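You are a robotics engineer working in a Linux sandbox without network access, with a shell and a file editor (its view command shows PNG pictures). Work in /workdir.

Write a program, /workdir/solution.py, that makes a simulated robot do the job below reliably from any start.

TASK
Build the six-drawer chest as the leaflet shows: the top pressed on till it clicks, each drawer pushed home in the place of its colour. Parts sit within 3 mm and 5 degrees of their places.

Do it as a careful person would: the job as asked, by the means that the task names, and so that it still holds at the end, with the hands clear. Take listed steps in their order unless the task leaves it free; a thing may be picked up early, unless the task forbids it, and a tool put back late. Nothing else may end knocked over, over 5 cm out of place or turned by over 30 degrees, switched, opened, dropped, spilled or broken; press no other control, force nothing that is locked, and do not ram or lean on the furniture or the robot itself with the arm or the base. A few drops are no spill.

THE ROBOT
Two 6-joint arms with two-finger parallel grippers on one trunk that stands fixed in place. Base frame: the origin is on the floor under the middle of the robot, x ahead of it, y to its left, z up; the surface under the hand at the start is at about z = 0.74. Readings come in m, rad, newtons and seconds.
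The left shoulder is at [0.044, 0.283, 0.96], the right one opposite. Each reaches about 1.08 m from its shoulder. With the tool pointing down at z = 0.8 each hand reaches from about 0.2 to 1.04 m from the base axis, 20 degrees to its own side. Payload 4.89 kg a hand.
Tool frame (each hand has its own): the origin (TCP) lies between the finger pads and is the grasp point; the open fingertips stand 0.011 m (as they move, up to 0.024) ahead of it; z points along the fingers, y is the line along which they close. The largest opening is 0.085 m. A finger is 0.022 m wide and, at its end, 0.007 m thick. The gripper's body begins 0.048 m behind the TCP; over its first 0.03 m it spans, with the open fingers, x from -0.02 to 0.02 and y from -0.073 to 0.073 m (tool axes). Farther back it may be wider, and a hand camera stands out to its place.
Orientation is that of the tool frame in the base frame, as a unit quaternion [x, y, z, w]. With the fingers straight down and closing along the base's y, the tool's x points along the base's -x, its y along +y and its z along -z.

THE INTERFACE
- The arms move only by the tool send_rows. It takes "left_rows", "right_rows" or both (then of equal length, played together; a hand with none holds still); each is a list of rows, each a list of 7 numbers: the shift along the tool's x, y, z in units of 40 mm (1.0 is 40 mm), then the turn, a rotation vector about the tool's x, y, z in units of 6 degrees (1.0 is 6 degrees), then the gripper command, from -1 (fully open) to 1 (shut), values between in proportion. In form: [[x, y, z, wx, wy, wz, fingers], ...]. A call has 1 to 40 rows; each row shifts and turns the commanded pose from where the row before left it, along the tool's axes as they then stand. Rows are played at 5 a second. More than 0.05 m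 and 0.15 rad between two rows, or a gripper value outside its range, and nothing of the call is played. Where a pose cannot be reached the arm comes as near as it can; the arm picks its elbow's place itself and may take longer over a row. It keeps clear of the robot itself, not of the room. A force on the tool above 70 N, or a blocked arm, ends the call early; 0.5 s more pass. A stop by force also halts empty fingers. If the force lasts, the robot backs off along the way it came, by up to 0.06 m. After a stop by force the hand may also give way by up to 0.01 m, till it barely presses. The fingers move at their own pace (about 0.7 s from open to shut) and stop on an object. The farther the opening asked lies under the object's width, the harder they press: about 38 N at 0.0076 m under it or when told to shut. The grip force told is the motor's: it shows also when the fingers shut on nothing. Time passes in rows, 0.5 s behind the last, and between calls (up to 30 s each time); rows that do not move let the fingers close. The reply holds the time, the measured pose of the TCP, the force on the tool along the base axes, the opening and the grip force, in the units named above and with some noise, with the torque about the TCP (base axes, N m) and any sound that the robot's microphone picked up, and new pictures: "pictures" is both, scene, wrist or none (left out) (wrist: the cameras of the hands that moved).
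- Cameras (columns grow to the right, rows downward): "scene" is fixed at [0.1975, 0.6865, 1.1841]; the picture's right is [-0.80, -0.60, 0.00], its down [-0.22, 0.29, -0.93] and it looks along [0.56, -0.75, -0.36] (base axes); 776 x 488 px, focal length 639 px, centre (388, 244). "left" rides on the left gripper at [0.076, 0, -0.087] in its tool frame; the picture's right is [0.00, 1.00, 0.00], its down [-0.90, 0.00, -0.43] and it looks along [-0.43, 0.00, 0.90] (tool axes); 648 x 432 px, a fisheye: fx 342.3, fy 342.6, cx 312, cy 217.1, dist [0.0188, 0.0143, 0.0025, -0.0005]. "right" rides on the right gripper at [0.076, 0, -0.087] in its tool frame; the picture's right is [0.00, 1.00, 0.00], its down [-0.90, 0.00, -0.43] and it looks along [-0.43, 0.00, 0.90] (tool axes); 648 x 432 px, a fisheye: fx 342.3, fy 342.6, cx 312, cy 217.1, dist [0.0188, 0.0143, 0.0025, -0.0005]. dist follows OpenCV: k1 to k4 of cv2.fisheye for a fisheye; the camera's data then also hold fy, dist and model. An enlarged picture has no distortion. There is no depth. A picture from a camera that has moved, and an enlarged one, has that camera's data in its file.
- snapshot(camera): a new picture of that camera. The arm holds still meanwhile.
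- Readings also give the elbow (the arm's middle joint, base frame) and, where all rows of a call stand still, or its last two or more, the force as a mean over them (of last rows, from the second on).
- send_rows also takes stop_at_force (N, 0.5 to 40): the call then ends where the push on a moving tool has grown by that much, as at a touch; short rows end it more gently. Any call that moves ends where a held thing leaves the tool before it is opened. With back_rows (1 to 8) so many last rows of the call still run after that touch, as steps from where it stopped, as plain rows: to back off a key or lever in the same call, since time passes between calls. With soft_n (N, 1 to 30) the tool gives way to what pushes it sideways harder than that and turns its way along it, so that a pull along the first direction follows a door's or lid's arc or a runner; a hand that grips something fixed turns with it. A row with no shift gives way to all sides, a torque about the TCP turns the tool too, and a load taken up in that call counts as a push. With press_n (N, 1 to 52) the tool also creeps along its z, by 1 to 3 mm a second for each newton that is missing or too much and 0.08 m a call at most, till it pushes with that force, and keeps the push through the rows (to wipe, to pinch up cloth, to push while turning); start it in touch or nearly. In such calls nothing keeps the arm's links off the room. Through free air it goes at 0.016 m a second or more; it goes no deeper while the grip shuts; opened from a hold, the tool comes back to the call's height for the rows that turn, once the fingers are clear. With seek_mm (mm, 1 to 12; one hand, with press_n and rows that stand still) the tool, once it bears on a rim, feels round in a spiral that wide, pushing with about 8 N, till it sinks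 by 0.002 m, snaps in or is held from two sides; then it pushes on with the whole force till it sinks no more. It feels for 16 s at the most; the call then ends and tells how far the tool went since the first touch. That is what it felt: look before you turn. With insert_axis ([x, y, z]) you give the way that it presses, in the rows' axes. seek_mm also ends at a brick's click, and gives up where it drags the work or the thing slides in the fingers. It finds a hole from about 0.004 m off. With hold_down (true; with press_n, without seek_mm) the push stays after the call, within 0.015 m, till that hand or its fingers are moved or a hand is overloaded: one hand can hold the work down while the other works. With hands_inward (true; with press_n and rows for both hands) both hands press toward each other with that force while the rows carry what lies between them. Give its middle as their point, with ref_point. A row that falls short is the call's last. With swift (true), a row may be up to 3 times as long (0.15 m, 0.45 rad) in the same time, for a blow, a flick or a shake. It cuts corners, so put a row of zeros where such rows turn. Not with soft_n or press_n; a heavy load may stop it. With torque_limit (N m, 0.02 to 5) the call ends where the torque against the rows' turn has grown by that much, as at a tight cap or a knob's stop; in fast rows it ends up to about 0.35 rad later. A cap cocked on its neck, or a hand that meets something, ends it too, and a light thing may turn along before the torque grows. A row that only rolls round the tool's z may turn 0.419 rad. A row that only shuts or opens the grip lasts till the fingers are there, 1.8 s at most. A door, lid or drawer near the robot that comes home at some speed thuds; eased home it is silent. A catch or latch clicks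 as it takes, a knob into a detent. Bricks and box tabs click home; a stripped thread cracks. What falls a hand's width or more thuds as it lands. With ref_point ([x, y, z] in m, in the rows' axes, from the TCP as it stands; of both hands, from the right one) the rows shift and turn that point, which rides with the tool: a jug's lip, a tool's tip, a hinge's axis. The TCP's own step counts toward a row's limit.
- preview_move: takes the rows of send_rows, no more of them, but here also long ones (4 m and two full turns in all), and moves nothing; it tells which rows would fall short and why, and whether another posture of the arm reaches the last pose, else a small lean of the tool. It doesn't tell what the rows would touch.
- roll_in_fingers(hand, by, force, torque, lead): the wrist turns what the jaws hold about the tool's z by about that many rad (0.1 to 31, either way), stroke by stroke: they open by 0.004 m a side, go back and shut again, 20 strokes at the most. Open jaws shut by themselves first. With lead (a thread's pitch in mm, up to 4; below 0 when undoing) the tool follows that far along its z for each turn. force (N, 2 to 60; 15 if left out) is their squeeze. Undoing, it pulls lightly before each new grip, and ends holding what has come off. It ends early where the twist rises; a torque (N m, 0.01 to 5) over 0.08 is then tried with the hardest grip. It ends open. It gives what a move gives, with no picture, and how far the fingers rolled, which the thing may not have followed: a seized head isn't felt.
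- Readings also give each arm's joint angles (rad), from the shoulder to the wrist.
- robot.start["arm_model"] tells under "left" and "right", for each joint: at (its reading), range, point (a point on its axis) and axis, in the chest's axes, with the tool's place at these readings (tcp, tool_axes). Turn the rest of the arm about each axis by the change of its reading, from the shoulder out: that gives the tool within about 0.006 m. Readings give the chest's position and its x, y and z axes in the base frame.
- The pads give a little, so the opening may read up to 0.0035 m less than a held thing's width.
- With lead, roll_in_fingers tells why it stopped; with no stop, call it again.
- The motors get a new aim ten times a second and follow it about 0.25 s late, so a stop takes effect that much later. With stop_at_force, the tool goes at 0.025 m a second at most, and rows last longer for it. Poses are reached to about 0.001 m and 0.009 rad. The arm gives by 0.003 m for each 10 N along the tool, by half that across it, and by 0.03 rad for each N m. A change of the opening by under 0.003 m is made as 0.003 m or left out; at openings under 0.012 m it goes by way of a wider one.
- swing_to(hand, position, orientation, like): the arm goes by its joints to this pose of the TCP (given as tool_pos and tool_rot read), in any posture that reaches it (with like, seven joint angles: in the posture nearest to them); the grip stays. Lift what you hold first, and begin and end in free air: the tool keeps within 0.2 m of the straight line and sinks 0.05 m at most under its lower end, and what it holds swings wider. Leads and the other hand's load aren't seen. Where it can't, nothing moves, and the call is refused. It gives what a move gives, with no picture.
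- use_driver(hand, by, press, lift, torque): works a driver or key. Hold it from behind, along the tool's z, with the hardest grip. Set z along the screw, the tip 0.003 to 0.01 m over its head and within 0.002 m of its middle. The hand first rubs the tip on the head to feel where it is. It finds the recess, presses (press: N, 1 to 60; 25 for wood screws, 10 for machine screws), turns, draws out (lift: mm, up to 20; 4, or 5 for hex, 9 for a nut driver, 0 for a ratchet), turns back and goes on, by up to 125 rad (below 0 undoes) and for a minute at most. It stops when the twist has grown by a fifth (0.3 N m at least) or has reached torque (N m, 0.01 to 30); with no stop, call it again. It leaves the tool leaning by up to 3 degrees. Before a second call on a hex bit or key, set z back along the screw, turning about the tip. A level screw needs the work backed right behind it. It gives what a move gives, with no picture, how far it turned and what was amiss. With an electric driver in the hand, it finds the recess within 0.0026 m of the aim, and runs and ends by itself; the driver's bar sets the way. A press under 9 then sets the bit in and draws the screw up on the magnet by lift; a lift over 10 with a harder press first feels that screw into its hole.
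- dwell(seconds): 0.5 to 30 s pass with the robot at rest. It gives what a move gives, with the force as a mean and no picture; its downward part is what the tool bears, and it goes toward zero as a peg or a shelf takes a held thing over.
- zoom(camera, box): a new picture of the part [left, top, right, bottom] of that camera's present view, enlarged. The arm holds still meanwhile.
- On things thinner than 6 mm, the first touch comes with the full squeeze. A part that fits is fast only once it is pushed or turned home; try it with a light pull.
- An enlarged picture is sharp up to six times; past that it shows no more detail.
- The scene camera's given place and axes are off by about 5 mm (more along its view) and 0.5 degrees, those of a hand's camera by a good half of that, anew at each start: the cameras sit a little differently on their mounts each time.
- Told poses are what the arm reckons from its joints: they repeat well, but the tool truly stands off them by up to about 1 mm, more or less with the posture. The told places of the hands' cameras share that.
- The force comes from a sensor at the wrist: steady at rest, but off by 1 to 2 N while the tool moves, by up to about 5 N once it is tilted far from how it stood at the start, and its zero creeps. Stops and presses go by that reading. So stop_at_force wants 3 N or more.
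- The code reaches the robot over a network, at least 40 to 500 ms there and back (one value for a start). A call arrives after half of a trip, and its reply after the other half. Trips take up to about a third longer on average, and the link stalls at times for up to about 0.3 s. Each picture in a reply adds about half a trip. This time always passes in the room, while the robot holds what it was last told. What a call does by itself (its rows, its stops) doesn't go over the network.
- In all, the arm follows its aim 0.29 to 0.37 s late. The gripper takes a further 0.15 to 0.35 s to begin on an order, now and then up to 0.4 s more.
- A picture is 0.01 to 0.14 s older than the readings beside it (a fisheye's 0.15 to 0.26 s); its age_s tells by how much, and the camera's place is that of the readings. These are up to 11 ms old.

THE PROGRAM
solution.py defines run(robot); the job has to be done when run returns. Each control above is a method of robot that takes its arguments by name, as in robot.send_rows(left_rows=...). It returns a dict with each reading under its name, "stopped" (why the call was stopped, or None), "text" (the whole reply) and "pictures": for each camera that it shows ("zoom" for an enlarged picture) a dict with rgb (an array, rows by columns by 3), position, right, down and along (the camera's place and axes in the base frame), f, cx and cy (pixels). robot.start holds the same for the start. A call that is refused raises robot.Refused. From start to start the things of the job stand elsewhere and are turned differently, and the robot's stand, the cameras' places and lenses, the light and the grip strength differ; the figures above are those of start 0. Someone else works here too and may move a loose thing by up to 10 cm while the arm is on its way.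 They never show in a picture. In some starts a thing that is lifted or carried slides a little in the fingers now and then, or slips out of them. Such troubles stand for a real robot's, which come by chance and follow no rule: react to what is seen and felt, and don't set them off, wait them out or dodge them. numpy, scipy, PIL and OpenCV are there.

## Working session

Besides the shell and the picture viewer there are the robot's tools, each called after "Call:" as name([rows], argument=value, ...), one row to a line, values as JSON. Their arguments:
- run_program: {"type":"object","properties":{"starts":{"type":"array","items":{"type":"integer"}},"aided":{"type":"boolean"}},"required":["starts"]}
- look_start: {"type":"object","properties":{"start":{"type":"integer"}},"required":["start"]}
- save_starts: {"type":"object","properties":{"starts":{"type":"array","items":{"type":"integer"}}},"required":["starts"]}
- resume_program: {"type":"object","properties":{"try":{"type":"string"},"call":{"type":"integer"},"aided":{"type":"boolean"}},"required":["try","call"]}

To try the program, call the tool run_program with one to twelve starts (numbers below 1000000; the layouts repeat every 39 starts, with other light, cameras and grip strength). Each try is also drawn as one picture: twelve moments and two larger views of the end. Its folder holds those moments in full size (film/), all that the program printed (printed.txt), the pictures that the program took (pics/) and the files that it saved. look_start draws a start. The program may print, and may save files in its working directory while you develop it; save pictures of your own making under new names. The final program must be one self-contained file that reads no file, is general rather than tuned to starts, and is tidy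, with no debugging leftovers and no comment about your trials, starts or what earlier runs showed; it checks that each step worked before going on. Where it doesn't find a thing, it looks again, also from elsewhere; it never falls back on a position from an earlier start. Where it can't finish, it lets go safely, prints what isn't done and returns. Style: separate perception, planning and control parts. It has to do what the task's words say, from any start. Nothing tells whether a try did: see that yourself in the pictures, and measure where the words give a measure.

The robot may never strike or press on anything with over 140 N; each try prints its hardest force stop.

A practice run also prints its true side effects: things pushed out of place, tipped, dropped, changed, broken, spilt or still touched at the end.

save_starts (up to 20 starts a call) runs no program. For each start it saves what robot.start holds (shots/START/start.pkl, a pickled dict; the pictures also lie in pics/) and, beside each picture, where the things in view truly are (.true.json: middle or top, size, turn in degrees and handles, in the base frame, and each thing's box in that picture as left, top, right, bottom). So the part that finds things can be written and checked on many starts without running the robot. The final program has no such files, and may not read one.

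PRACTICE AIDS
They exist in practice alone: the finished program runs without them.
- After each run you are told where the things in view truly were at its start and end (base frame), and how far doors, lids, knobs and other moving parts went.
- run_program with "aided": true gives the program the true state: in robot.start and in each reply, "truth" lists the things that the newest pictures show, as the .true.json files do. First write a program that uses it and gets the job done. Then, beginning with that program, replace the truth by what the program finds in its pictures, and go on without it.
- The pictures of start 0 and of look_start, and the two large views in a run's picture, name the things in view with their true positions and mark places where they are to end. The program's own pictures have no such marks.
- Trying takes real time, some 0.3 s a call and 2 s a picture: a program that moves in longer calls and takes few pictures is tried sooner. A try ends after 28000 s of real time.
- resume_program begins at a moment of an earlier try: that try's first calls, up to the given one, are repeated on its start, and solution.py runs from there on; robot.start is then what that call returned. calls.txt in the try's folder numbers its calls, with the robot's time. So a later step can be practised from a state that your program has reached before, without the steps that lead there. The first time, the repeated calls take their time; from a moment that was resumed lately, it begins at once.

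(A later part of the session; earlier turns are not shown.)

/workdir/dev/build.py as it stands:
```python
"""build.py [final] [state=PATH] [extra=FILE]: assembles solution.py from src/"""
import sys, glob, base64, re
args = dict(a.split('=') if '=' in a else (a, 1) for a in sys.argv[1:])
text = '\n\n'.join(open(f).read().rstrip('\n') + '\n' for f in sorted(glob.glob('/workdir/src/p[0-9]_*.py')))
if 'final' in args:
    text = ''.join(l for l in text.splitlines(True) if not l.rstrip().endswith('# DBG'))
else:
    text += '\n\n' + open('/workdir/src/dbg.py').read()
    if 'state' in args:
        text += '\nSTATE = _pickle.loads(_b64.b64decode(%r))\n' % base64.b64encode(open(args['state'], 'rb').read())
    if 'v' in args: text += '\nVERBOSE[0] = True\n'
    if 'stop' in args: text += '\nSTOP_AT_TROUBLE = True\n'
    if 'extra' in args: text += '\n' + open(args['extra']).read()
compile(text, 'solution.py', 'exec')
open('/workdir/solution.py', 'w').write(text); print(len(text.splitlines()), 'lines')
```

```bash
cd /workdir && ls && wc -l src/*.py
```

```text
dev
pics
runs
shots
solution.py
src
start0
    68 src/dbg.py
   159 src/p0_geometry.py
   224 src/p1_shapes.py
   584 src/p2_perception.py
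   453 src/p3_planning.py
   140 src/p4_control.py
   225 src/p5_job.py
   267 src/p6_handle.py
   272 src/p7_build.py
  2392 total
```

```bash
cd /workdir && cat src/p0_geometry.py src/p1_shapes.py
```

```text
"""Builds the six-drawer chest from its kit, in the order of the leaflet.

Lengths are in millimetres, angles in degrees, forces in newtons. A pose is a 4x4 matrix in the
robot's base frame unless it is said to be relative to something else.

The parts of the program: geometry, the kit's and the gripper's shapes, perception, planning,
control, and the job itself.
"""
import copy
import functools
import itertools
from dataclasses import dataclass

import cv2
import numpy as np
from scipy.spatial.transform import Rotation


class Trouble(Exception):
    """A step did not work; the message says what was seen or felt."""


class Lost(Trouble):
    """A part is no longer in the fingers."""

    def __init__(self, name, hand, last_pose):
        super().__init__(f"the {name} slipped out of the {hand} hand")
        self.last_pose = last_pose


# ======================================================================================
# Geometry
# ======================================================================================

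def pose(position=(0, 0, 0), rotation=np.eye(3)):
    matrix = np.eye(4)
    matrix[:3, :3], matrix[:3, 3] = rotation, position
    return matrix


def shift(x=0.0, y=0.0, z=0.0):
    return pose((x, y, z))


def turn(x=0.0, y=0.0, z=0.0):
    return pose(rotation=Rotation.from_rotvec([x, y, z], degrees=True).as_matrix())


def inverse(matrix):
    return pose(-matrix[:3, 3] @ matrix[:3, :3], matrix[:3, :3].T)


def about(pivot, motion):
    """The motion, done about a pivot instead of the origin."""
    return pose(pivot) @ motion @ pose(-np.asarray(pivot, float))


def transform(matrix, points):
    return np.asarray(points, float) @ matrix[:3, :3].T + matrix[:3, 3]


def offset(start, end):
    """The shift and the rotation vector from one pose to another, in the axes of the first."""
    step = inverse(start) @ end
    return step[:3, 3], Rotation.from_matrix(step[:3, :3]).as_rotvec(degrees=True)


def unit(vectors):
    return vectors / (np.linalg.norm(vectors, axis=-1, keepdims=True) + 1e-9)


def heading(matrix):
    return np.degrees(np.arctan2(matrix[1, 0], matrix[0, 0]))


def wrap(angle):
    return (angle + 180) % 360 - 180


def spread(half_width, step):
    """Evenly spaced values about zero."""
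    count = int(round(half_width / step))
    return np.arange(-count, count + 1) * float(step)


def grid(*values):
    """All combinations of the values, one to a row."""
    return np.array(list(itertools.product(*values)), float)


def tool_pose(point, yaw, pitch):
    """Fingers down at the point, leaning by pitch toward the direction yaw and closing across it."""
    return pose(point) @ turn(z=yaw) @ turn(y=180 - pitch)


CORNER_SIGNS = grid((-1, 1), (-1, 1), (-1, 1))


class Boxes:
    """A set of oriented boxes."""

    def __init__(self, centres, axes, halves):
        self.centres, self.axes, self.halves = centres, axes, halves

    @staticmethod
    def spanning(spans):
        """Boxes given by their x, y and z ranges."""
        spans = np.array(spans, float).reshape(-1, 3, 2)
        return Boxes(spans.mean(2), np.tile(np.eye(3), (len(spans), 1, 1)), np.ptp(spans, axis=2) / 2)

    @staticmethod
    def joined(sets):
        sets = [Boxes.spanning([]), *sets]
        return Boxes(*(np.concatenate([getattr(boxes, field) for boxes in sets])
                       for field in ("centres", "axes", "halves")))

    def at(self, matrix):
        return Boxes(transform(matrix, self.centres), matrix[:3, :3] @ self.axes, self.halves)

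    def corners(self):
        reach = np.einsum("nij,nkj->nki", self.axes, self.halves[:, None] * CORNER_SIGNS)
        return (self.centres[:, None] + reach).reshape(-1, 3)

    def distances(self, points):
        """A lower bound on how far each point lies outside all the boxes."""
        nearest = np.full(len(points), np.inf)
        for centre, axes, half in zip(self.centres, self.axes, self.halves):
            nearest = np.minimum(nearest, (np.abs(axes.T @ (points - centre).T) - half[:, None]).max(0))
        return nearest

    def hide(self, points, eye):
        """Which of the points the boxes hide from the eye."""
        hidden = np.zeros(len(points), bool)
        rays = points - eye
        for centre, axes, half in zip(self.centres, self.axes, self.halves - 0.04):
            origin = (eye - centre) @ axes
            pace = 1 / (axes.T @ rays.T + 1e-9)
            first, second = (-half - origin)[:, None] * pace, (half - origin)[:, None] * pace
            enter, leave = np.minimum(first, second).max(0), np.maximum(first, second).min(0)
            hidden |= (enter < leave) & (enter > 0) & (enter < 1)
        return hidden

    def clearance(self, other, enough=60.0):
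        """A lower bound on the distance to other boxes, by separating axes; negative on overlap."""
        between = other.centres[None] - self.centres[:, None]
        along = np.abs(np.einsum("mij,nmi->nmj", other.axes, between)) - other.halves
        near = along.max(2, initial=-np.inf) - np.linalg.norm(self.halves, axis=1)[:, None] < enough
        mine, theirs = np.nonzero(near)
        if not len(mine):
            return enough
        own, foreign = self.axes[mine].swapaxes(1, 2), other.axes[theirs].swapaxes(1, 2)
        crossed = np.cross(own[:, :, None], foreign[:, None]).reshape(-1, 9, 3)
        axes = np.concatenate([own, foreign, crossed], 1)
        length = np.linalg.norm(axes, axis=2)
        gaps = (np.abs(axes @ between[mine, theirs][..., None])
                - np.abs(axes @ self.axes[mine]) @ self.halves[mine][..., None]
                - np.abs(axes @ other.axes[theirs]) @ other.halves[theirs][..., None])[..., 0]
        gaps = np.where(length > 1e-3, gaps / np.maximum(length, 1e-3), -np.inf)
        return min(gaps.max(1).min(), enough)
# ======================================================================================
# Shapes of the kit's parts and of the gripper
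# ======================================================================================

def sharp_edges(spans, step=2.0):
    """Points along the edges of a union of boxes.

    Each row holds a point, the edge's direction, the normals of the two faces that meet there,
    and 1 where the edge is convex.
    """
    spans = np.sort(np.array(spans, float), axis=2)
    low, high = spans[..., 0], spans[..., 1]
    axes = np.eye(3)
    rows = []
    for span, axis, ends in itertools.product(spans, range(3), itertools.product((0, 1), repeat=2)):
        across = [(axis + 1) % 3, (axis + 2) % 3]
        count = int(np.ptp(span[axis]) / step)
        points = np.zeros((count, 3))
        points[:, axis] = span[axis, 0] + (np.arange(count) + 0.5) / max(count, 1) * np.ptp(span[axis])
        points[:, across] = span[across, ends]
        sides = np.array([(a * axes[across[0]], b * axes[across[1]]) for a in (-1, 1) for b in (-1, 1)])
        probes = (points[:, None] + 0.03 * sides.sum(1))[:, :, None]
        filled = ((probes > low) & (probes < high)).all(3).any(2)
        for point, quarters in zip(points, filled):
            if quarters.sum() == 1:
                rows.append([*point, *axes[axis], *-sides[quarters.argmax()].ravel(), 1])
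            elif quarters.sum() == 3:
                rows.append([*point, *axes[axis], *sides[quarters.argmin()].ravel(), 0])
    return np.unique(np.round(rows, 3), axis=0)


def both_sides(spans):
    """The boxes and their mirror images across y = 0."""
    return [(x, (side * y[0], side * y[1]), z) for x, y, z in spans for side in (-1, 1)]


def corner_frames(boxes):
    """A pose at each corner of the boxes' larger faces, with x and y along the two edges."""
    frames = []
    for centre, half, signs in ((*box, signs) for box in zip(boxes.centres, boxes.halves) for signs in CORNER_SIGNS):
        for first, second in itertools.permutations(-np.diag(signs)[half > 14], 2):
            frames.append(pose(centre + signs * half, np.array([first, second, np.cross(first, second)]).T))
    return np.array(frames)


class Shape:
    """A kind of part.

    spans are its sharp-edged boxes and rounded those whose edges show less exactly in a picture;
    chamfered tells which points of the edges a chamfer takes away; hull stands for it in clearance
    checks; inner points lie in one plane and have its look, grey, white or tinted, from any side;
    marks are points and directions of edges that only one of its two ends has; pinches are boxes
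    that the fingers can squeeze, each along one axis; half a turn about a symmetric axis changes nothing.
    """

    def __init__(self, name, spans, inner, rounded=(), hull=None, marks=(), chamfered=None, look="grey",
                 pinches=(), symmetric=()):
        self.name, self.look, self.pinches = name, look, pinches
        self.solid = Boxes.spanning([*spans, *rounded])
        self.hull = Boxes.spanning(hull) if hull else self.solid
        self.inner = grid(*inner)
        self.centre = self.inner.mean(0)
        self.normal = 1.0 * (np.ptp(self.inner, axis=0) == 0)
        self.marks = np.array(marks, float).reshape(-1, 6)
        edges = sharp_edges(spans)
        if chamfered:
            edges = edges[~chamfered(edges[:, 0], np.abs(edges[:, 1]), edges[:, 2])]
        self.edges = np.vstack([edges[:, :6], self.marks])
        self.all_edges = np.vstack([self.edges, sharp_edges(rounded)[:, :6]]) if rounded else self.edges
        convex = edges[edges[:, 12] > 0]
        self.outline = convex[np.random.default_rng(0).permutation(len(convex))[:240]]
        self.corners = corner_frames(self.hull)
        self.half_turns = [about(self.hull.centres[0], turn(*180 * axis)) for axis in np.eye(3)]
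        self.symmetries = [np.eye(4), *(self.half_turns[axis] for axis in symmetric)]

    def outer_edges(self, direction, depth):
        """The edges that lie within some depth of the end that points this way."""
        along = self.edges[:, :3] @ direction
        return self.edges[along > along.max() - depth]


TABLE_HEIGHT = 740.0
BOARD_THICKNESS = 12.0
FLOOR = 10.0                        # top of the frame's base
POST_TOP = 130.0
POST_ROWS = (-65.8, 0.0, 65.8)
FRONT = -61.35                      # face of the front posts
COLUMNS = (32.9, -32.9)             # middles of the left and the right opening
RIB_TOPS = (48.0, 89.0)
SHELF_THICKNESS = 3.0
LIP = 5.0                           # hangs down from a shelf's front edge
RISER_HEIGHT = 12.0                 # shelves lie this high above the kit's board
RACK_HEIGHT = 20.0


def frame_shape():
    """The frame; its origin is under the middle of its base, and x points to its back."""
    posts, mouth = (FLOOR, POST_TOP), (FLOOR, POST_TOP - 2)
    base = ((-61.3, 61.3), (-79.8, 79.8), (0, FLOOR))
    spans, hull = [base], [base]
    for y, (outer, wide, narrow, inner) in itertools.product(
            POST_ROWS, ((FRONT, -52.7, -51.9, -45.85), (52.35, 49.7, 48.85, 42.85))):
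        hull.append(((outer, inner), (y - 4.5, y + 4.5), posts))
        spans += [((outer, wide), (y - 4.5, y + 4.5), posts), ((wide, narrow), (y - 2.92, y + 2.92), mouth)]
        for side in (-1, 1):
            spans += [((wide, inner), (y + side * 2.92, y + side * 4.5), posts),
                      ((narrow, inner), (y + side * 2.07, y + side * 2.92), mouth)]
    spans += both_sides([((48.35, 61.35), (75.75, 79.8), posts), ((48.35, 52.55), (70.3, 75.75), posts),
                         ((56.65, 61.35), (70.3, 75.75), posts)])
    pins_and_blocks = both_sides([((-59.8, -54.8), (63.3, 68.3), (POST_TOP, POST_TOP + 8)),
                                  ((-71, -62), (68, 89), (0, 8)), ((-62, -50), (80.3, 89), (0, 8)),
                                  ((62, 71), (68, 89), (0, 8)), ((50, 62), (80.3, 89), (0, 8))])
    hull += both_sides([((48.35, 61.35), (70.3, 79.8), posts)]) + pins_and_blocks
    return Shape("frame", spans, ((-45, 0, 45), (-55, -25, 25, 55), (FLOOR,)), pins_and_blocks, hull)


FRAME = frame_shape()

# The two kinds of plate have their origin in the middle of the lower edge and x along it.
UPRIGHT_BODY = ((-44, 44), (-4.5, 4.5), (1.3, 118))
UPRIGHT = Shape(
    "upright",
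    [UPRIGHT_BODY, ((-50, 50), (-1.5, 1.5), (1.3, 118)),
     *(((-42.5, 42.5), (-9.5, 9.5), (z - 4.3, z - 1.8)) for z in (38, 79)),
     *(((-41, 41), (-8.1, 8.1), (z - 1.8, z)) for z in (38, 79))],
    inner=((-38, 0, 38), (0,), (50, 85, 112)), rounded=[((-48, 48), (-0.5, 0.5), (0, 1.3))],
    chamfered=lambda x, y, z: (y < 9) & (y > 4.4) & np.isclose(z % 41, 36.2), symmetric=[2],
    pinches=[(UPRIGHT_BODY, 1), (((-41, 41), (-9.5, 9.5), (33.7, 79)), 2)])
BACK_SHEET = ((-75.5, 75.5), (-1.5, 1.5), (0, 118))
BACK = Shape("back sheet", [BACK_SHEET], inner=((-65, 0, 65), (0,), (50, 85, 112)),
             pinches=[(BACK_SHEET, 1)], symmetric=[0, 1, 2])

TOP_PLATE, HANDLE = ((-61.4, 61.4), (-79.8, 79.8), (0, 3)), ((-8.4, 5.6), (-40, 40), (26, 36))
TOP = Shape(
    "top", [TOP_PLATE], inner=((-50, 0, 50), (-68, -30, 30, 68), (3,)),
    rounded=[HANDLE, *both_sides([((-6.4, 3.6), (27, 37), (3, 26))])], pinches=[(HANDLE, 0), (TOP_PLATE, 2)],
    marks=[(-57.3 + 3 * np.cos(a), y + 3 * np.sin(a), z, -np.sin(a), np.cos(a), 0)
           for y in (-65.8, 65.8) for z in (0, 3) for a in np.radians(np.arange(0, 360, 30))])

# Shelves and drawers have their origin at the lower front edge of what slides in, and x to the back.
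SHELF_PLATE, SHELF_LIP = ((0, 114), (-27.6, 27.6), (0, SHELF_THICKNESS)), ((0, 2), (-27.6, 27.6), (-LIP, 0))
SHELF = Shape(
    "shelf", [SHELF_PLATE, SHELF_LIP], pinches=[(SHELF_PLATE, 1), (SHELF_PLATE, 2), (SHELF_LIP, 0)],
    inner=((8, 40, 74, 106), (-20, 0, 20), (SHELF_THICKNESS,)), look="white",
    chamfered=lambda x, y, z: (x > 109) & (y > 23),
    marks=[(110 + 4 * t, side * (27.6 - 2.3 * t), z, 0.867, -side * 0.498, 0)
           for side in (-1, 1) for z in (0, SHELF_THICKNESS) for t in (0.35, 0.5, 0.65)])
KNOB = ((-18.4, -2.4), (-9, 9), (13, 23))
DRAWER_BODY, DRAWER_FRONT = ((0, 112), (-26.9, 26.9), (0, 30)), ((-2.4, 0), (-29.75, 29.75), (0, 36))
DRAWER_BACK, DRAWER_SIDES = ((106, 112), (-26.9, 26.9), (3, 30)), both_sides([((0, 106), (24.4, 26.9), (3, 30))])
DRAWER = Shape(
    "drawer", [((0, 112), (-26.9, 26.9), (0, 3)), DRAWER_BACK, DRAWER_FRONT, *DRAWER_SIDES],
    inner=((6, 38, 72, 104), (-20, 0, 20), (22,)), rounded=[KNOB], hull=[DRAWER_BODY, DRAWER_FRONT, KNOB],
    look="tinted", chamfered=lambda x, y, z: (x > 107) & (y > 23),
    pinches=[(DRAWER_BODY, 1), (DRAWER_BODY, 2), *((side, 1) for side in DRAWER_SIDES)])
DRAWER_COLOURS = ("red", "yellow", "blue")
KIT = {DRAWER: 6, UPRIGHT: 3, BACK: 1, TOP: 1, SHELF: 4}

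# The board, the racks and the risers, relative to the parts that come on them.
STANDS = {FRAME: [((-231, 109), (-430, 430), (-BOARD_THICKNESS, 0))],
          UPRIGHT: both_sides([((-30, 30), (5, 15), (0, RACK_HEIGHT))]),
          BACK: both_sides([((-41, 41), (2, 12), (0, RACK_HEIGHT))]),
          SHELF: [((18, 102), (-17, 17), (-RISER_HEIGHT, 0))]}
# The leaflet leans back on a stand; this is the space around it, relative to its drawing of the finished chest.
LEAFLET = Boxes.spanning([((-42, 150), (-250, 190), (-70, 285))]).at(turn(y=28))


@dataclass(eq=False)
class Body:
    """One part, where it was last seen."""
    shape: Shape
    pose: np.ndarray
    colour: str = "grey"
    seat: np.ndarray = None         # its place relative to the frame, once it is built in

    @property
    def name(self):
        return self.shape.name if self.colour == "grey" else f"{self.colour} {self.shape.name}"

    @property
    def centre(self):
        return transform(self.pose, self.shape.centre)

    @property
    def hull(self):
        return self.shape.hull.at(self.pose)

    @property
    def solid(self):
        return self.shape.solid.at(self.pose)


def assembled(parts):
    """The shape of the frame with parts built in; of theirs, it has the edges that have no play."""
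    shape = copy.copy(FRAME)
    shape.solid = Boxes.joined([FRAME.solid, *(part.shape.solid.at(part.seat) for part in parts)])
    for part in parts:
        if part.shape in (TOP, SHELF):
            edges = part.shape.edges[part.shape.edges[:, 4] > 0.999]
            shape.edges = np.vstack([shape.edges, edges + (*part.seat[:3, 3], 0, 0, 0)])
    return shape


FULL_OPENING = 85.2


def fingertip(opening):
    """How far the fingertips stand ahead of the TCP; they swing on links of 57 mm."""
    return 57 * np.sqrt(1 - (opening / 114 - 0.096) ** 2) - 32.2


def gripper_boxes(opening):
    """The gripper with its camera and the wrist behind it, in the tool frame."""
    inner, tip = opening / 2, fingertip(opening)
    width = np.interp(opening, (0, 21, 59, 85), (63, 66, 70, 76))
    fingers = both_sides([((-11, 11), (inner, inner + 7.5), (tip - 6, tip)),
                          ((-11, 11), (inner, inner + 13.5), (tip - 38, tip - 6)),
                          ((-15, 15), (inner, inner + 22), (tip - 45, tip - 38)),
                          ((-20, 20), (inner, inner + 34), (-48, tip - 45))])
    return Boxes.spanning(fingers + [
        ((-20, 20), (-width, width), (-78, -48)), ((-32, 32), (-width, width), (-103, -78)),
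        ((-40, 40), (-40, 40), (-182, -103)), ((-60, 60), (-60, 60), (-302, -182)),
        ((-58, -33), (-19, 19), (-122, -82)),
        ((63, 102), (-16, 16), (-118, -81)), ((30, 63), (-16, 16), (-118, -97))])
```

```bash
cd /workdir && python3 dev/build.py && sed -n 1,300p src/p2_perception.py
```

```text
2408 lines
# ======================================================================================
# Perception
# ======================================================================================

def told_pose(picture):
    axes = np.array([picture["right"], picture["down"], picture["along"]]).T
    return pose(1000 * np.asarray(picture["position"]), Rotation.from_matrix(axes).as_matrix())


def colour_masks(rgb):
    """Where a picture is clearly red, yellow or blue; where it is tinted so, even under glare; where grey or white."""
    red, green, blue = cv2.GaussianBlur(rgb, (0, 0), 0.8).astype(np.float32).transpose(2, 0, 1) + 4
    masks = {"red": (red > 1.55 * green) & (blue > 0.6 * green) & (red > 1.4 * blue),
             "yellow": (red < 1.7 * green) & (blue < 0.58 * green),
             "blue": (blue > 1.3 * red) & (blue > 1.15 * green),
             "grey": (red < 1.3 * blue) & (blue < 1.45 * red)}
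    masks["tinted"] = (masks["red"] | (blue < 0.68 * green) | ((red > 1.12 * green) & (blue > 0.9 * green))
                       | ((blue > 1.14 * red) & (blue > 1.06 * green)))
    masks["white"] = masks["grey"] & (blue > min(np.median(red), 150))
    return masks


class Camera:
    """The camera on one hand, and how it truly sits on its mount."""

    def __init__(self, robot, hand, tool):
        self.robot, self.hand = robot, hand
        self.lens = robot.snapshot(camera=hand)["pictures"][hand]
        self.on_tool = inverse(tool) @ told_pose(self.lens)
        self.mount_error = np.eye(4)

    def fisheye_pixels(self, tool, points):
        local = transform(inverse(tool @ self.on_tool @ self.mount_error), points)
        radius = np.hypot(local[:, 0], local[:, 1]) + 1e-9
        angle = np.arctan2(radius, local[:, 2])
        bent = angle * np.polyval([*self.lens["dist"][::-1], 1], angle ** 2)
        focal, centre = (self.lens["f"], self.lens["fy"]), (self.lens["cx"], self.lens["cy"])
        return local[:, :2] * (bent / radius)[:, None] * focal + centre

    def look(self, tool, points, blockers):
        """An enlarged picture of the points, as far as they are in view."""
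        height, width = self.lens["rgb"].shape[:2]
        pixels = np.clip(self.fisheye_pixels(tool, points), 0, (width, height))
        low, high = pixels.min(0), pixels.max(0)
        size = np.minimum(np.maximum(high - low + 12, 64), (width, height))
        corner = np.clip((low + high - size) / 2, 0, (width, height) - size)
        box = [int(value) for value in (*corner, *(corner + size))]
        return View(self.robot.zoom(camera=self.hand, box=box)["pictures"]["zoom"], self, blockers)


class View:
    """An undistorted picture with its camera's pose, and the grippers that may stand in it."""

    DIRECTIONS = 8

    def __init__(self, picture, camera, blockers):
        self.rgb, self.camera, self.blockers = np.ascontiguousarray(picture["rgb"]), camera, blockers
        self.focal, self.centre = picture["f"], np.array([picture["cx"], picture["cy"]])
        self.told = told_pose(picture)
        self.arm_error = np.eye(4)
        self.colours = colour_masks(self.rgb)

    @property
    def pose(self):
        return self.told @ self.camera.mount_error @ self.arm_error

    def project(self, points):
        """The points' pixels, and whether they lie within the picture."""
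        to_camera, (height, width, _) = inverse(self.pose), self.rgb.shape
        local = to_camera[:3, :3] @ np.reshape(points, (-1, 3)).T + to_camera[:3, 3:]
        columns, rows = pixels = self.focal * local[:2] / np.maximum(local[2], 1) + self.centre[:, None]
        inside = (local[2] > 20) & (columns > 4) & (columns < width - 4) & (rows > 4) & (rows < height - 4)
        return pixels.T.reshape(*points.shape[:-1], 2), inside.reshape(points.shape[:-1])

    def ray(self, pixel):
        return unit(np.insert((pixel - self.centre) / self.focal, 2, 1, axis=-1) @ self.pose[:3, :3].T)

    def tones(self, blur):
        """The picture, smoothed, on a scale where dark and light edges count alike."""
        return cv2.GaussianBlur(20 * np.sqrt(self.rgb.astype(np.float32) + 8), (0, 0), blur)

    def edge_distances(self):
        """For each direction of edge, how far each pixel lies from such an edge, in quarters of a pixel."""
        slopes = np.array([cv2.Sobel(self.tones(1), cv2.CV_32F, *order) for order in ((1, 0), (0, 1))])
        strongest = (slopes ** 2).sum(0).argmax(2)[None, ..., None]
        across, down = np.take_along_axis(slopes, strongest, 3)[..., 0]
        edges = cv2.Canny(across.astype(np.int16), down.astype(np.int16), 16, 28, L2gradient=True) > 0
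        direction = np.degrees(np.arctan2(down, across)) + 90
        chosen = (edges & (np.abs(wrap(2 * (direction - angle))) < 44)
                  for angle in np.arange(self.DIRECTIONS) * 180 / self.DIRECTIONS)
        return np.array([cv2.convertScaleAbs(cv2.distanceTransform(np.uint8(~each), cv2.DIST_L2, 3).clip(0, 99), alpha=4)
                         for each in chosen])

    def corners(self):
        """Where two straight edges meet: the ray to each such corner, and the normals of the planes through its edges."""
        tones = np.uint8(np.clip(self.tones(0.6) - 70, 0, 255))
        found = [cv2.createLineSegmentDetector().detect(tones[..., channel].copy())[0] for channel in (0, 2)]
        ends = np.vstack([np.zeros((0, 1, 4)), *(each for each in found if each is not None)]).reshape(-1, 2, 2) + 0.5
        ends = ends[np.linalg.norm(ends[:, 1] - ends[:, 0], axis=1) > 18]
        ends = np.vstack([ends, ends[:, ::-1]])
        along = unit(ends[:, 1] - ends[:, 0])
        meeting = np.linalg.norm(ends[:, None, 0] - ends[:, 0], axis=2) < 13
        pairs = np.argwhere(meeting & (along @ (along[:, ::-1] * (1, -1)).T > 0.3))
        planes = unit(np.cross(self.ray(ends[:, 0]), self.ray(ends[:, 1])))[pairs]
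        return unit(np.cross(planes[:, 0], planes[:, 1])), planes

    def edges_across(self, pixels, normals, reach, blur):
        """The strongest edges along each normal: their offsets in pixels, and their strengths up to 1."""
        steps = np.arange(-reach, reach + 1)
        profile = 0
        for aside in (-2, 0, 2):
            spots = pixels + aside * normals[:, ::-1] * (1, -1) - 0.5
            spots = np.float32(spots[:, None] + steps[:, None] * normals[:, None])
            profile = profile + cv2.remap(self.tones(blur), spots[..., 0], spots[..., 1], cv2.INTER_LINEAR,
                                          borderMode=cv2.BORDER_REPLICATE) / 3
        slope = np.linalg.norm(profile[:, 2:] - profile[:, :-2], axis=2) / 2
        before, here, after = slope[:, :-2], slope[:, 1:-1], slope[:, 2:]
        peak = (here > before) & (here >= after) & (here > 1.8 / np.sqrt(blur))
        offsets = steps[2:-2] + peak * 0.5 * (before - after) / np.minimum(before - 2 * here + after, -1e-6)
        strengths = peak * here / (here + 5)
        best = np.argsort(-strengths, axis=1)[:, :6]
        return np.take_along_axis(offsets, best, 1), np.take_along_axis(strengths, best, 1)


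class Sighting:
    """The edges of one body that one view should show."""

    def __init__(self, view, body, others, edges=None):
        self.view, self.body = view, body
        edges = body.shape.edges if edges is None else edges
        edges = edges[view.project(transform(body.pose, edges[:, :3]))[1]]
        solids = Boxes.joined([view.blockers, *(each.solid for each in {body, *others})])
        self.edges = edges[~solids.hide(transform(body.pose, edges[:, :3]), view.pose[:3, 3])]

    def measure(self, scale):
        """Looks for edges within a few times scale of where the body's pose puts them.

        Gives for each edge point its place, the direction in space across the edge, the offsets
        of the edges found along it, their strengths and how exactly they can be told.
        """
        view = self.view
        points = transform(self.body.pose, self.edges[:, :3])
        rays = points - view.pose[:3, 3]
        across = np.cross(rays, self.edges[:, 3:] @ self.body.pose[:3, :3].T)
        across /= np.linalg.norm(across, axis=1, keepdims=True) + 1e-9
        normals = across @ view.pose[:3, :2]
        normals /= np.linalg.norm(normals, axis=1, keepdims=True) + 1e-9
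        pixels, inside = view.project(points)
        density = np.maximum(((view.project(points + 0.01 * across)[0] - pixels) * normals).sum(1) / 0.01, 0.05)
        typical = scale * np.median(density)
        offsets, strengths = view.edges_across(pixels, normals, int(max(6, 3 * typical + 3)), max(1, round(typical / 4)))
        return points, across, offsets / density[:, None], strengths * inside[:, None], np.maximum(scale, 0.6 / density)


def count_edges(body, views, others, edges, scale):
    """How many edge points of a body the views show where its pose puts them, and how many they should show."""
    found = total = 0
    for view in views:
        sighting = Sighting(view, body, others, edges)
        if len(sighting.edges):
            _, _, offsets, strengths, widths = sighting.measure(scale)
            found += ((np.abs(offsets) < 1.6 * widths[:, None]) & (strengths > 0)).any(1).sum()
            total += len(offsets)
    return found, total


def support(body, views, others=(), edges=None, least=0.3):
    """The share of the body's visible edges that the views bear out.

    It is lessened where less than the share least of all the edges is visible.
    """
    edges = body.shape.edges if edges is None else edges
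    found, total = count_edges(body, views, others, edges, 0.2)
    return found / max(total, least * len(edges))


def refine(views, bodies, freedom, scales, others=(), arm_error=(0.5, 0.05), mount_error=None):
    """Moves bodies so that their edges fall on those in the views.

    freedom maps each body that may move to the spreads of its shift and turn (own axes) and the
    point that it turns about; the other bodies only help to place the views. Each view may be
    off by arm_error, and with mount_error the cameras' mounts are calibrated as well.
    """
    priors = {body: spreads for body, (spreads, _) in freedom.items()}
    priors.update({view: np.repeat(arm_error, 3) for view in views})
    if mount_error:
        priors.update({view.camera: np.repeat(mount_error, 3) for view in views})
    slots = {key: slice(6 * index, 6 * index + 6) for index, key in enumerate(priors)}
    stiffness = np.concatenate(list(priors.values())) ** -2.0
    total = np.zeros(len(stiffness))
    for view in views:
        view.arm_error = np.eye(4)

    def leverage(matrix, points, across):
        return np.hstack([across @ matrix[:3, :3],
                          np.radians(np.cross(points - matrix[:3, 3], across) @ matrix[:3, :3])])

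    for stage, scale in enumerate(scales):
        if stage % 3 == 0:
            sightings = [Sighting(view, body, [*bodies, *others]) for view in views for body in bodies]
            sightings = [sighting for sighting in sightings if len(sighting.edges)]
        if not sightings:
            return
        blocks = []
        for sighting in sightings:
            view, body = sighting.view, sighting.body
            points, across, *found = sighting.measure(scale)
            slopes = np.zeros((len(points), len(total)))
            if body in freedom:
                slopes[:, slots[body]] = leverage(body.pose @ pose(freedom[body][1]), points, across)
            for key in {view, view.camera} & set(slots):
                slopes[:, slots[key]] = -leverage(view.pose, points, across)
            blocks.append((slopes, *found))
        step = robust_step(*map(np.concatenate, zip(*blocks)), stiffness, total)
        total += step
        for key, slot in slots.items():
            motion = pose(step[slot][:3]) @ turn(*step[slot][3:])
            if key in freedom:
                key.pose = key.pose @ about(freedom[key][1], motion)
            elif key in views:
                key.arm_error = key.arm_error @ motion
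            else:
                key.mount_error = key.mount_error @ motion


def robust_step(slopes, offsets, strengths, widths, stiffness, total):
    """Least squares in which each edge point leans on the found edges that suit it best."""
    step = np.zeros(len(total))
    for _ in range(8):
        shares = strengths * np.exp(-0.5 * ((offsets - (slopes @ step)[:, None]) / widths[:, None]) ** 2)
        shares /= shares.sum(1, keepdims=True) + 0.05
        weights = 0.1 / widths ** 2      # neighbouring points on an edge are far from independent
        normal = slopes.T @ (slopes * (weights * shares.sum(1))[:, None]) + np.diag(stiffness)
        step = np.linalg.solve(normal, slopes.T @ (weights * (shares * offsets).sum(1)) - stiffness * total)
    return step


def placed(points, poses):
    """The points under each of many poses."""
    moved = poses[:, :3].reshape(-1, 4) @ np.insert(points, 3, 1, axis=1).T
    return moved.reshape(len(poses), 3, len(points)).swapaxes(1, 2)


def colour_scores(shape, poses, view):
    """For each pose, the share of the shape's inner points that have its look."""
    pixels, inside = view.project(placed(shape.inner, poses))
    columns, rows = (pixels.T * inside.T).astype(int)
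    return (view.colours[shape.look][rows, columns] & inside.T).mean(0)


def outline_scores(outline, poses, view, tolerance):
    """For each pose, how much of the outline lies within tolerance of an edge that runs the same way."""
    points = outline[:, :3]
    pixels, inside = view.project(placed(points, poses))
    across, down = (view.project(placed(points + outline[:, 3:6], poses))[0] - pixels).T
    direction = np.rint(np.arctan2(down, across, dtype=np.float32) * (View.DIRECTIONS / np.pi)).astype(int)
    eyes = np.einsum("nk,nkj->jn", view.pose[:3, 3] - poses[:, :3, 3], poses[:, :3, :3])
    facing = np.logical_or(*(normals @ eyes > (normals * points).sum(1, keepdims=True)
                             for normals in (outline[:, 6:9], outline[:, 9:12])))
    columns, rows = (pixels.T * inside.T).astype(int)
    apart = view.edge_distances[direction % View.DIRECTIONS, rows, columns]
    apart = apart * np.float32(np.linalg.norm(eyes.T - points[0], axis=1) / (4 * view.focal * tolerance))
    return (np.exp(-0.5 * apart ** 2) * (inside.T & facing)).sum(0) / (facing.sum(0) + 1)


def rank_poses(shape, batches, views, by_all=False):
    """The more promising of many poses, which come in batches; the best first.

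    Each is judged by the view that suits it best, or by all that face it; then two at least must.
    """
    def scores(poses, score):
        table = np.zeros((len(views), len(poses)))
        for view, row in zip(views, table):
            shown = np.flatnonzero(view.project(placed(shape.centre[None], poses)[:, 0])[1])
            if by_all:
                shown = shown[faces(view, shape, poses[shown])]
            for some in np.array_split(shown, len(shown) // 500 + 1):
                row[some] = score(poses[some], view) + 1e-6
        return table.sum(0) / np.maximum((table > 0).sum(0), 2) if by_all else table.max(0)

    def by_outline(poses, count):
        return scores(poses, lambda some, view: outline_scores(shape.outline[:count], some, view, 2.5))

    kept, merits = np.zeros((0, 4, 4)), np.zeros(0)
    for poses in batches:
        poses = poses[scores(poses, functools.partial(colour_scores, shape)) >= 0.6]
        kept, merits = np.concatenate([kept, poses]), np.concatenate([merits, by_outline(poses, 24)])
        best = np.argsort(-merits)[:6000]
        kept, merits = kept[best], merits[best]
    return kept[np.argsort(-by_outline(kept, 200))]


def faces(view, shape, poses):
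    """For each pose, whether the view has most of the shape in it, and not edge-on."""
    points = placed(shape.inner, poses)
    slant = (unit(points.mean(1) - view.pose[:3, 3]) * (poses[:, :3, :3] @ shape.normal)).sum(1)
    return (view.project(points)[1].mean(1) > 0.6) & (np.abs(slant) > 0.2)
```

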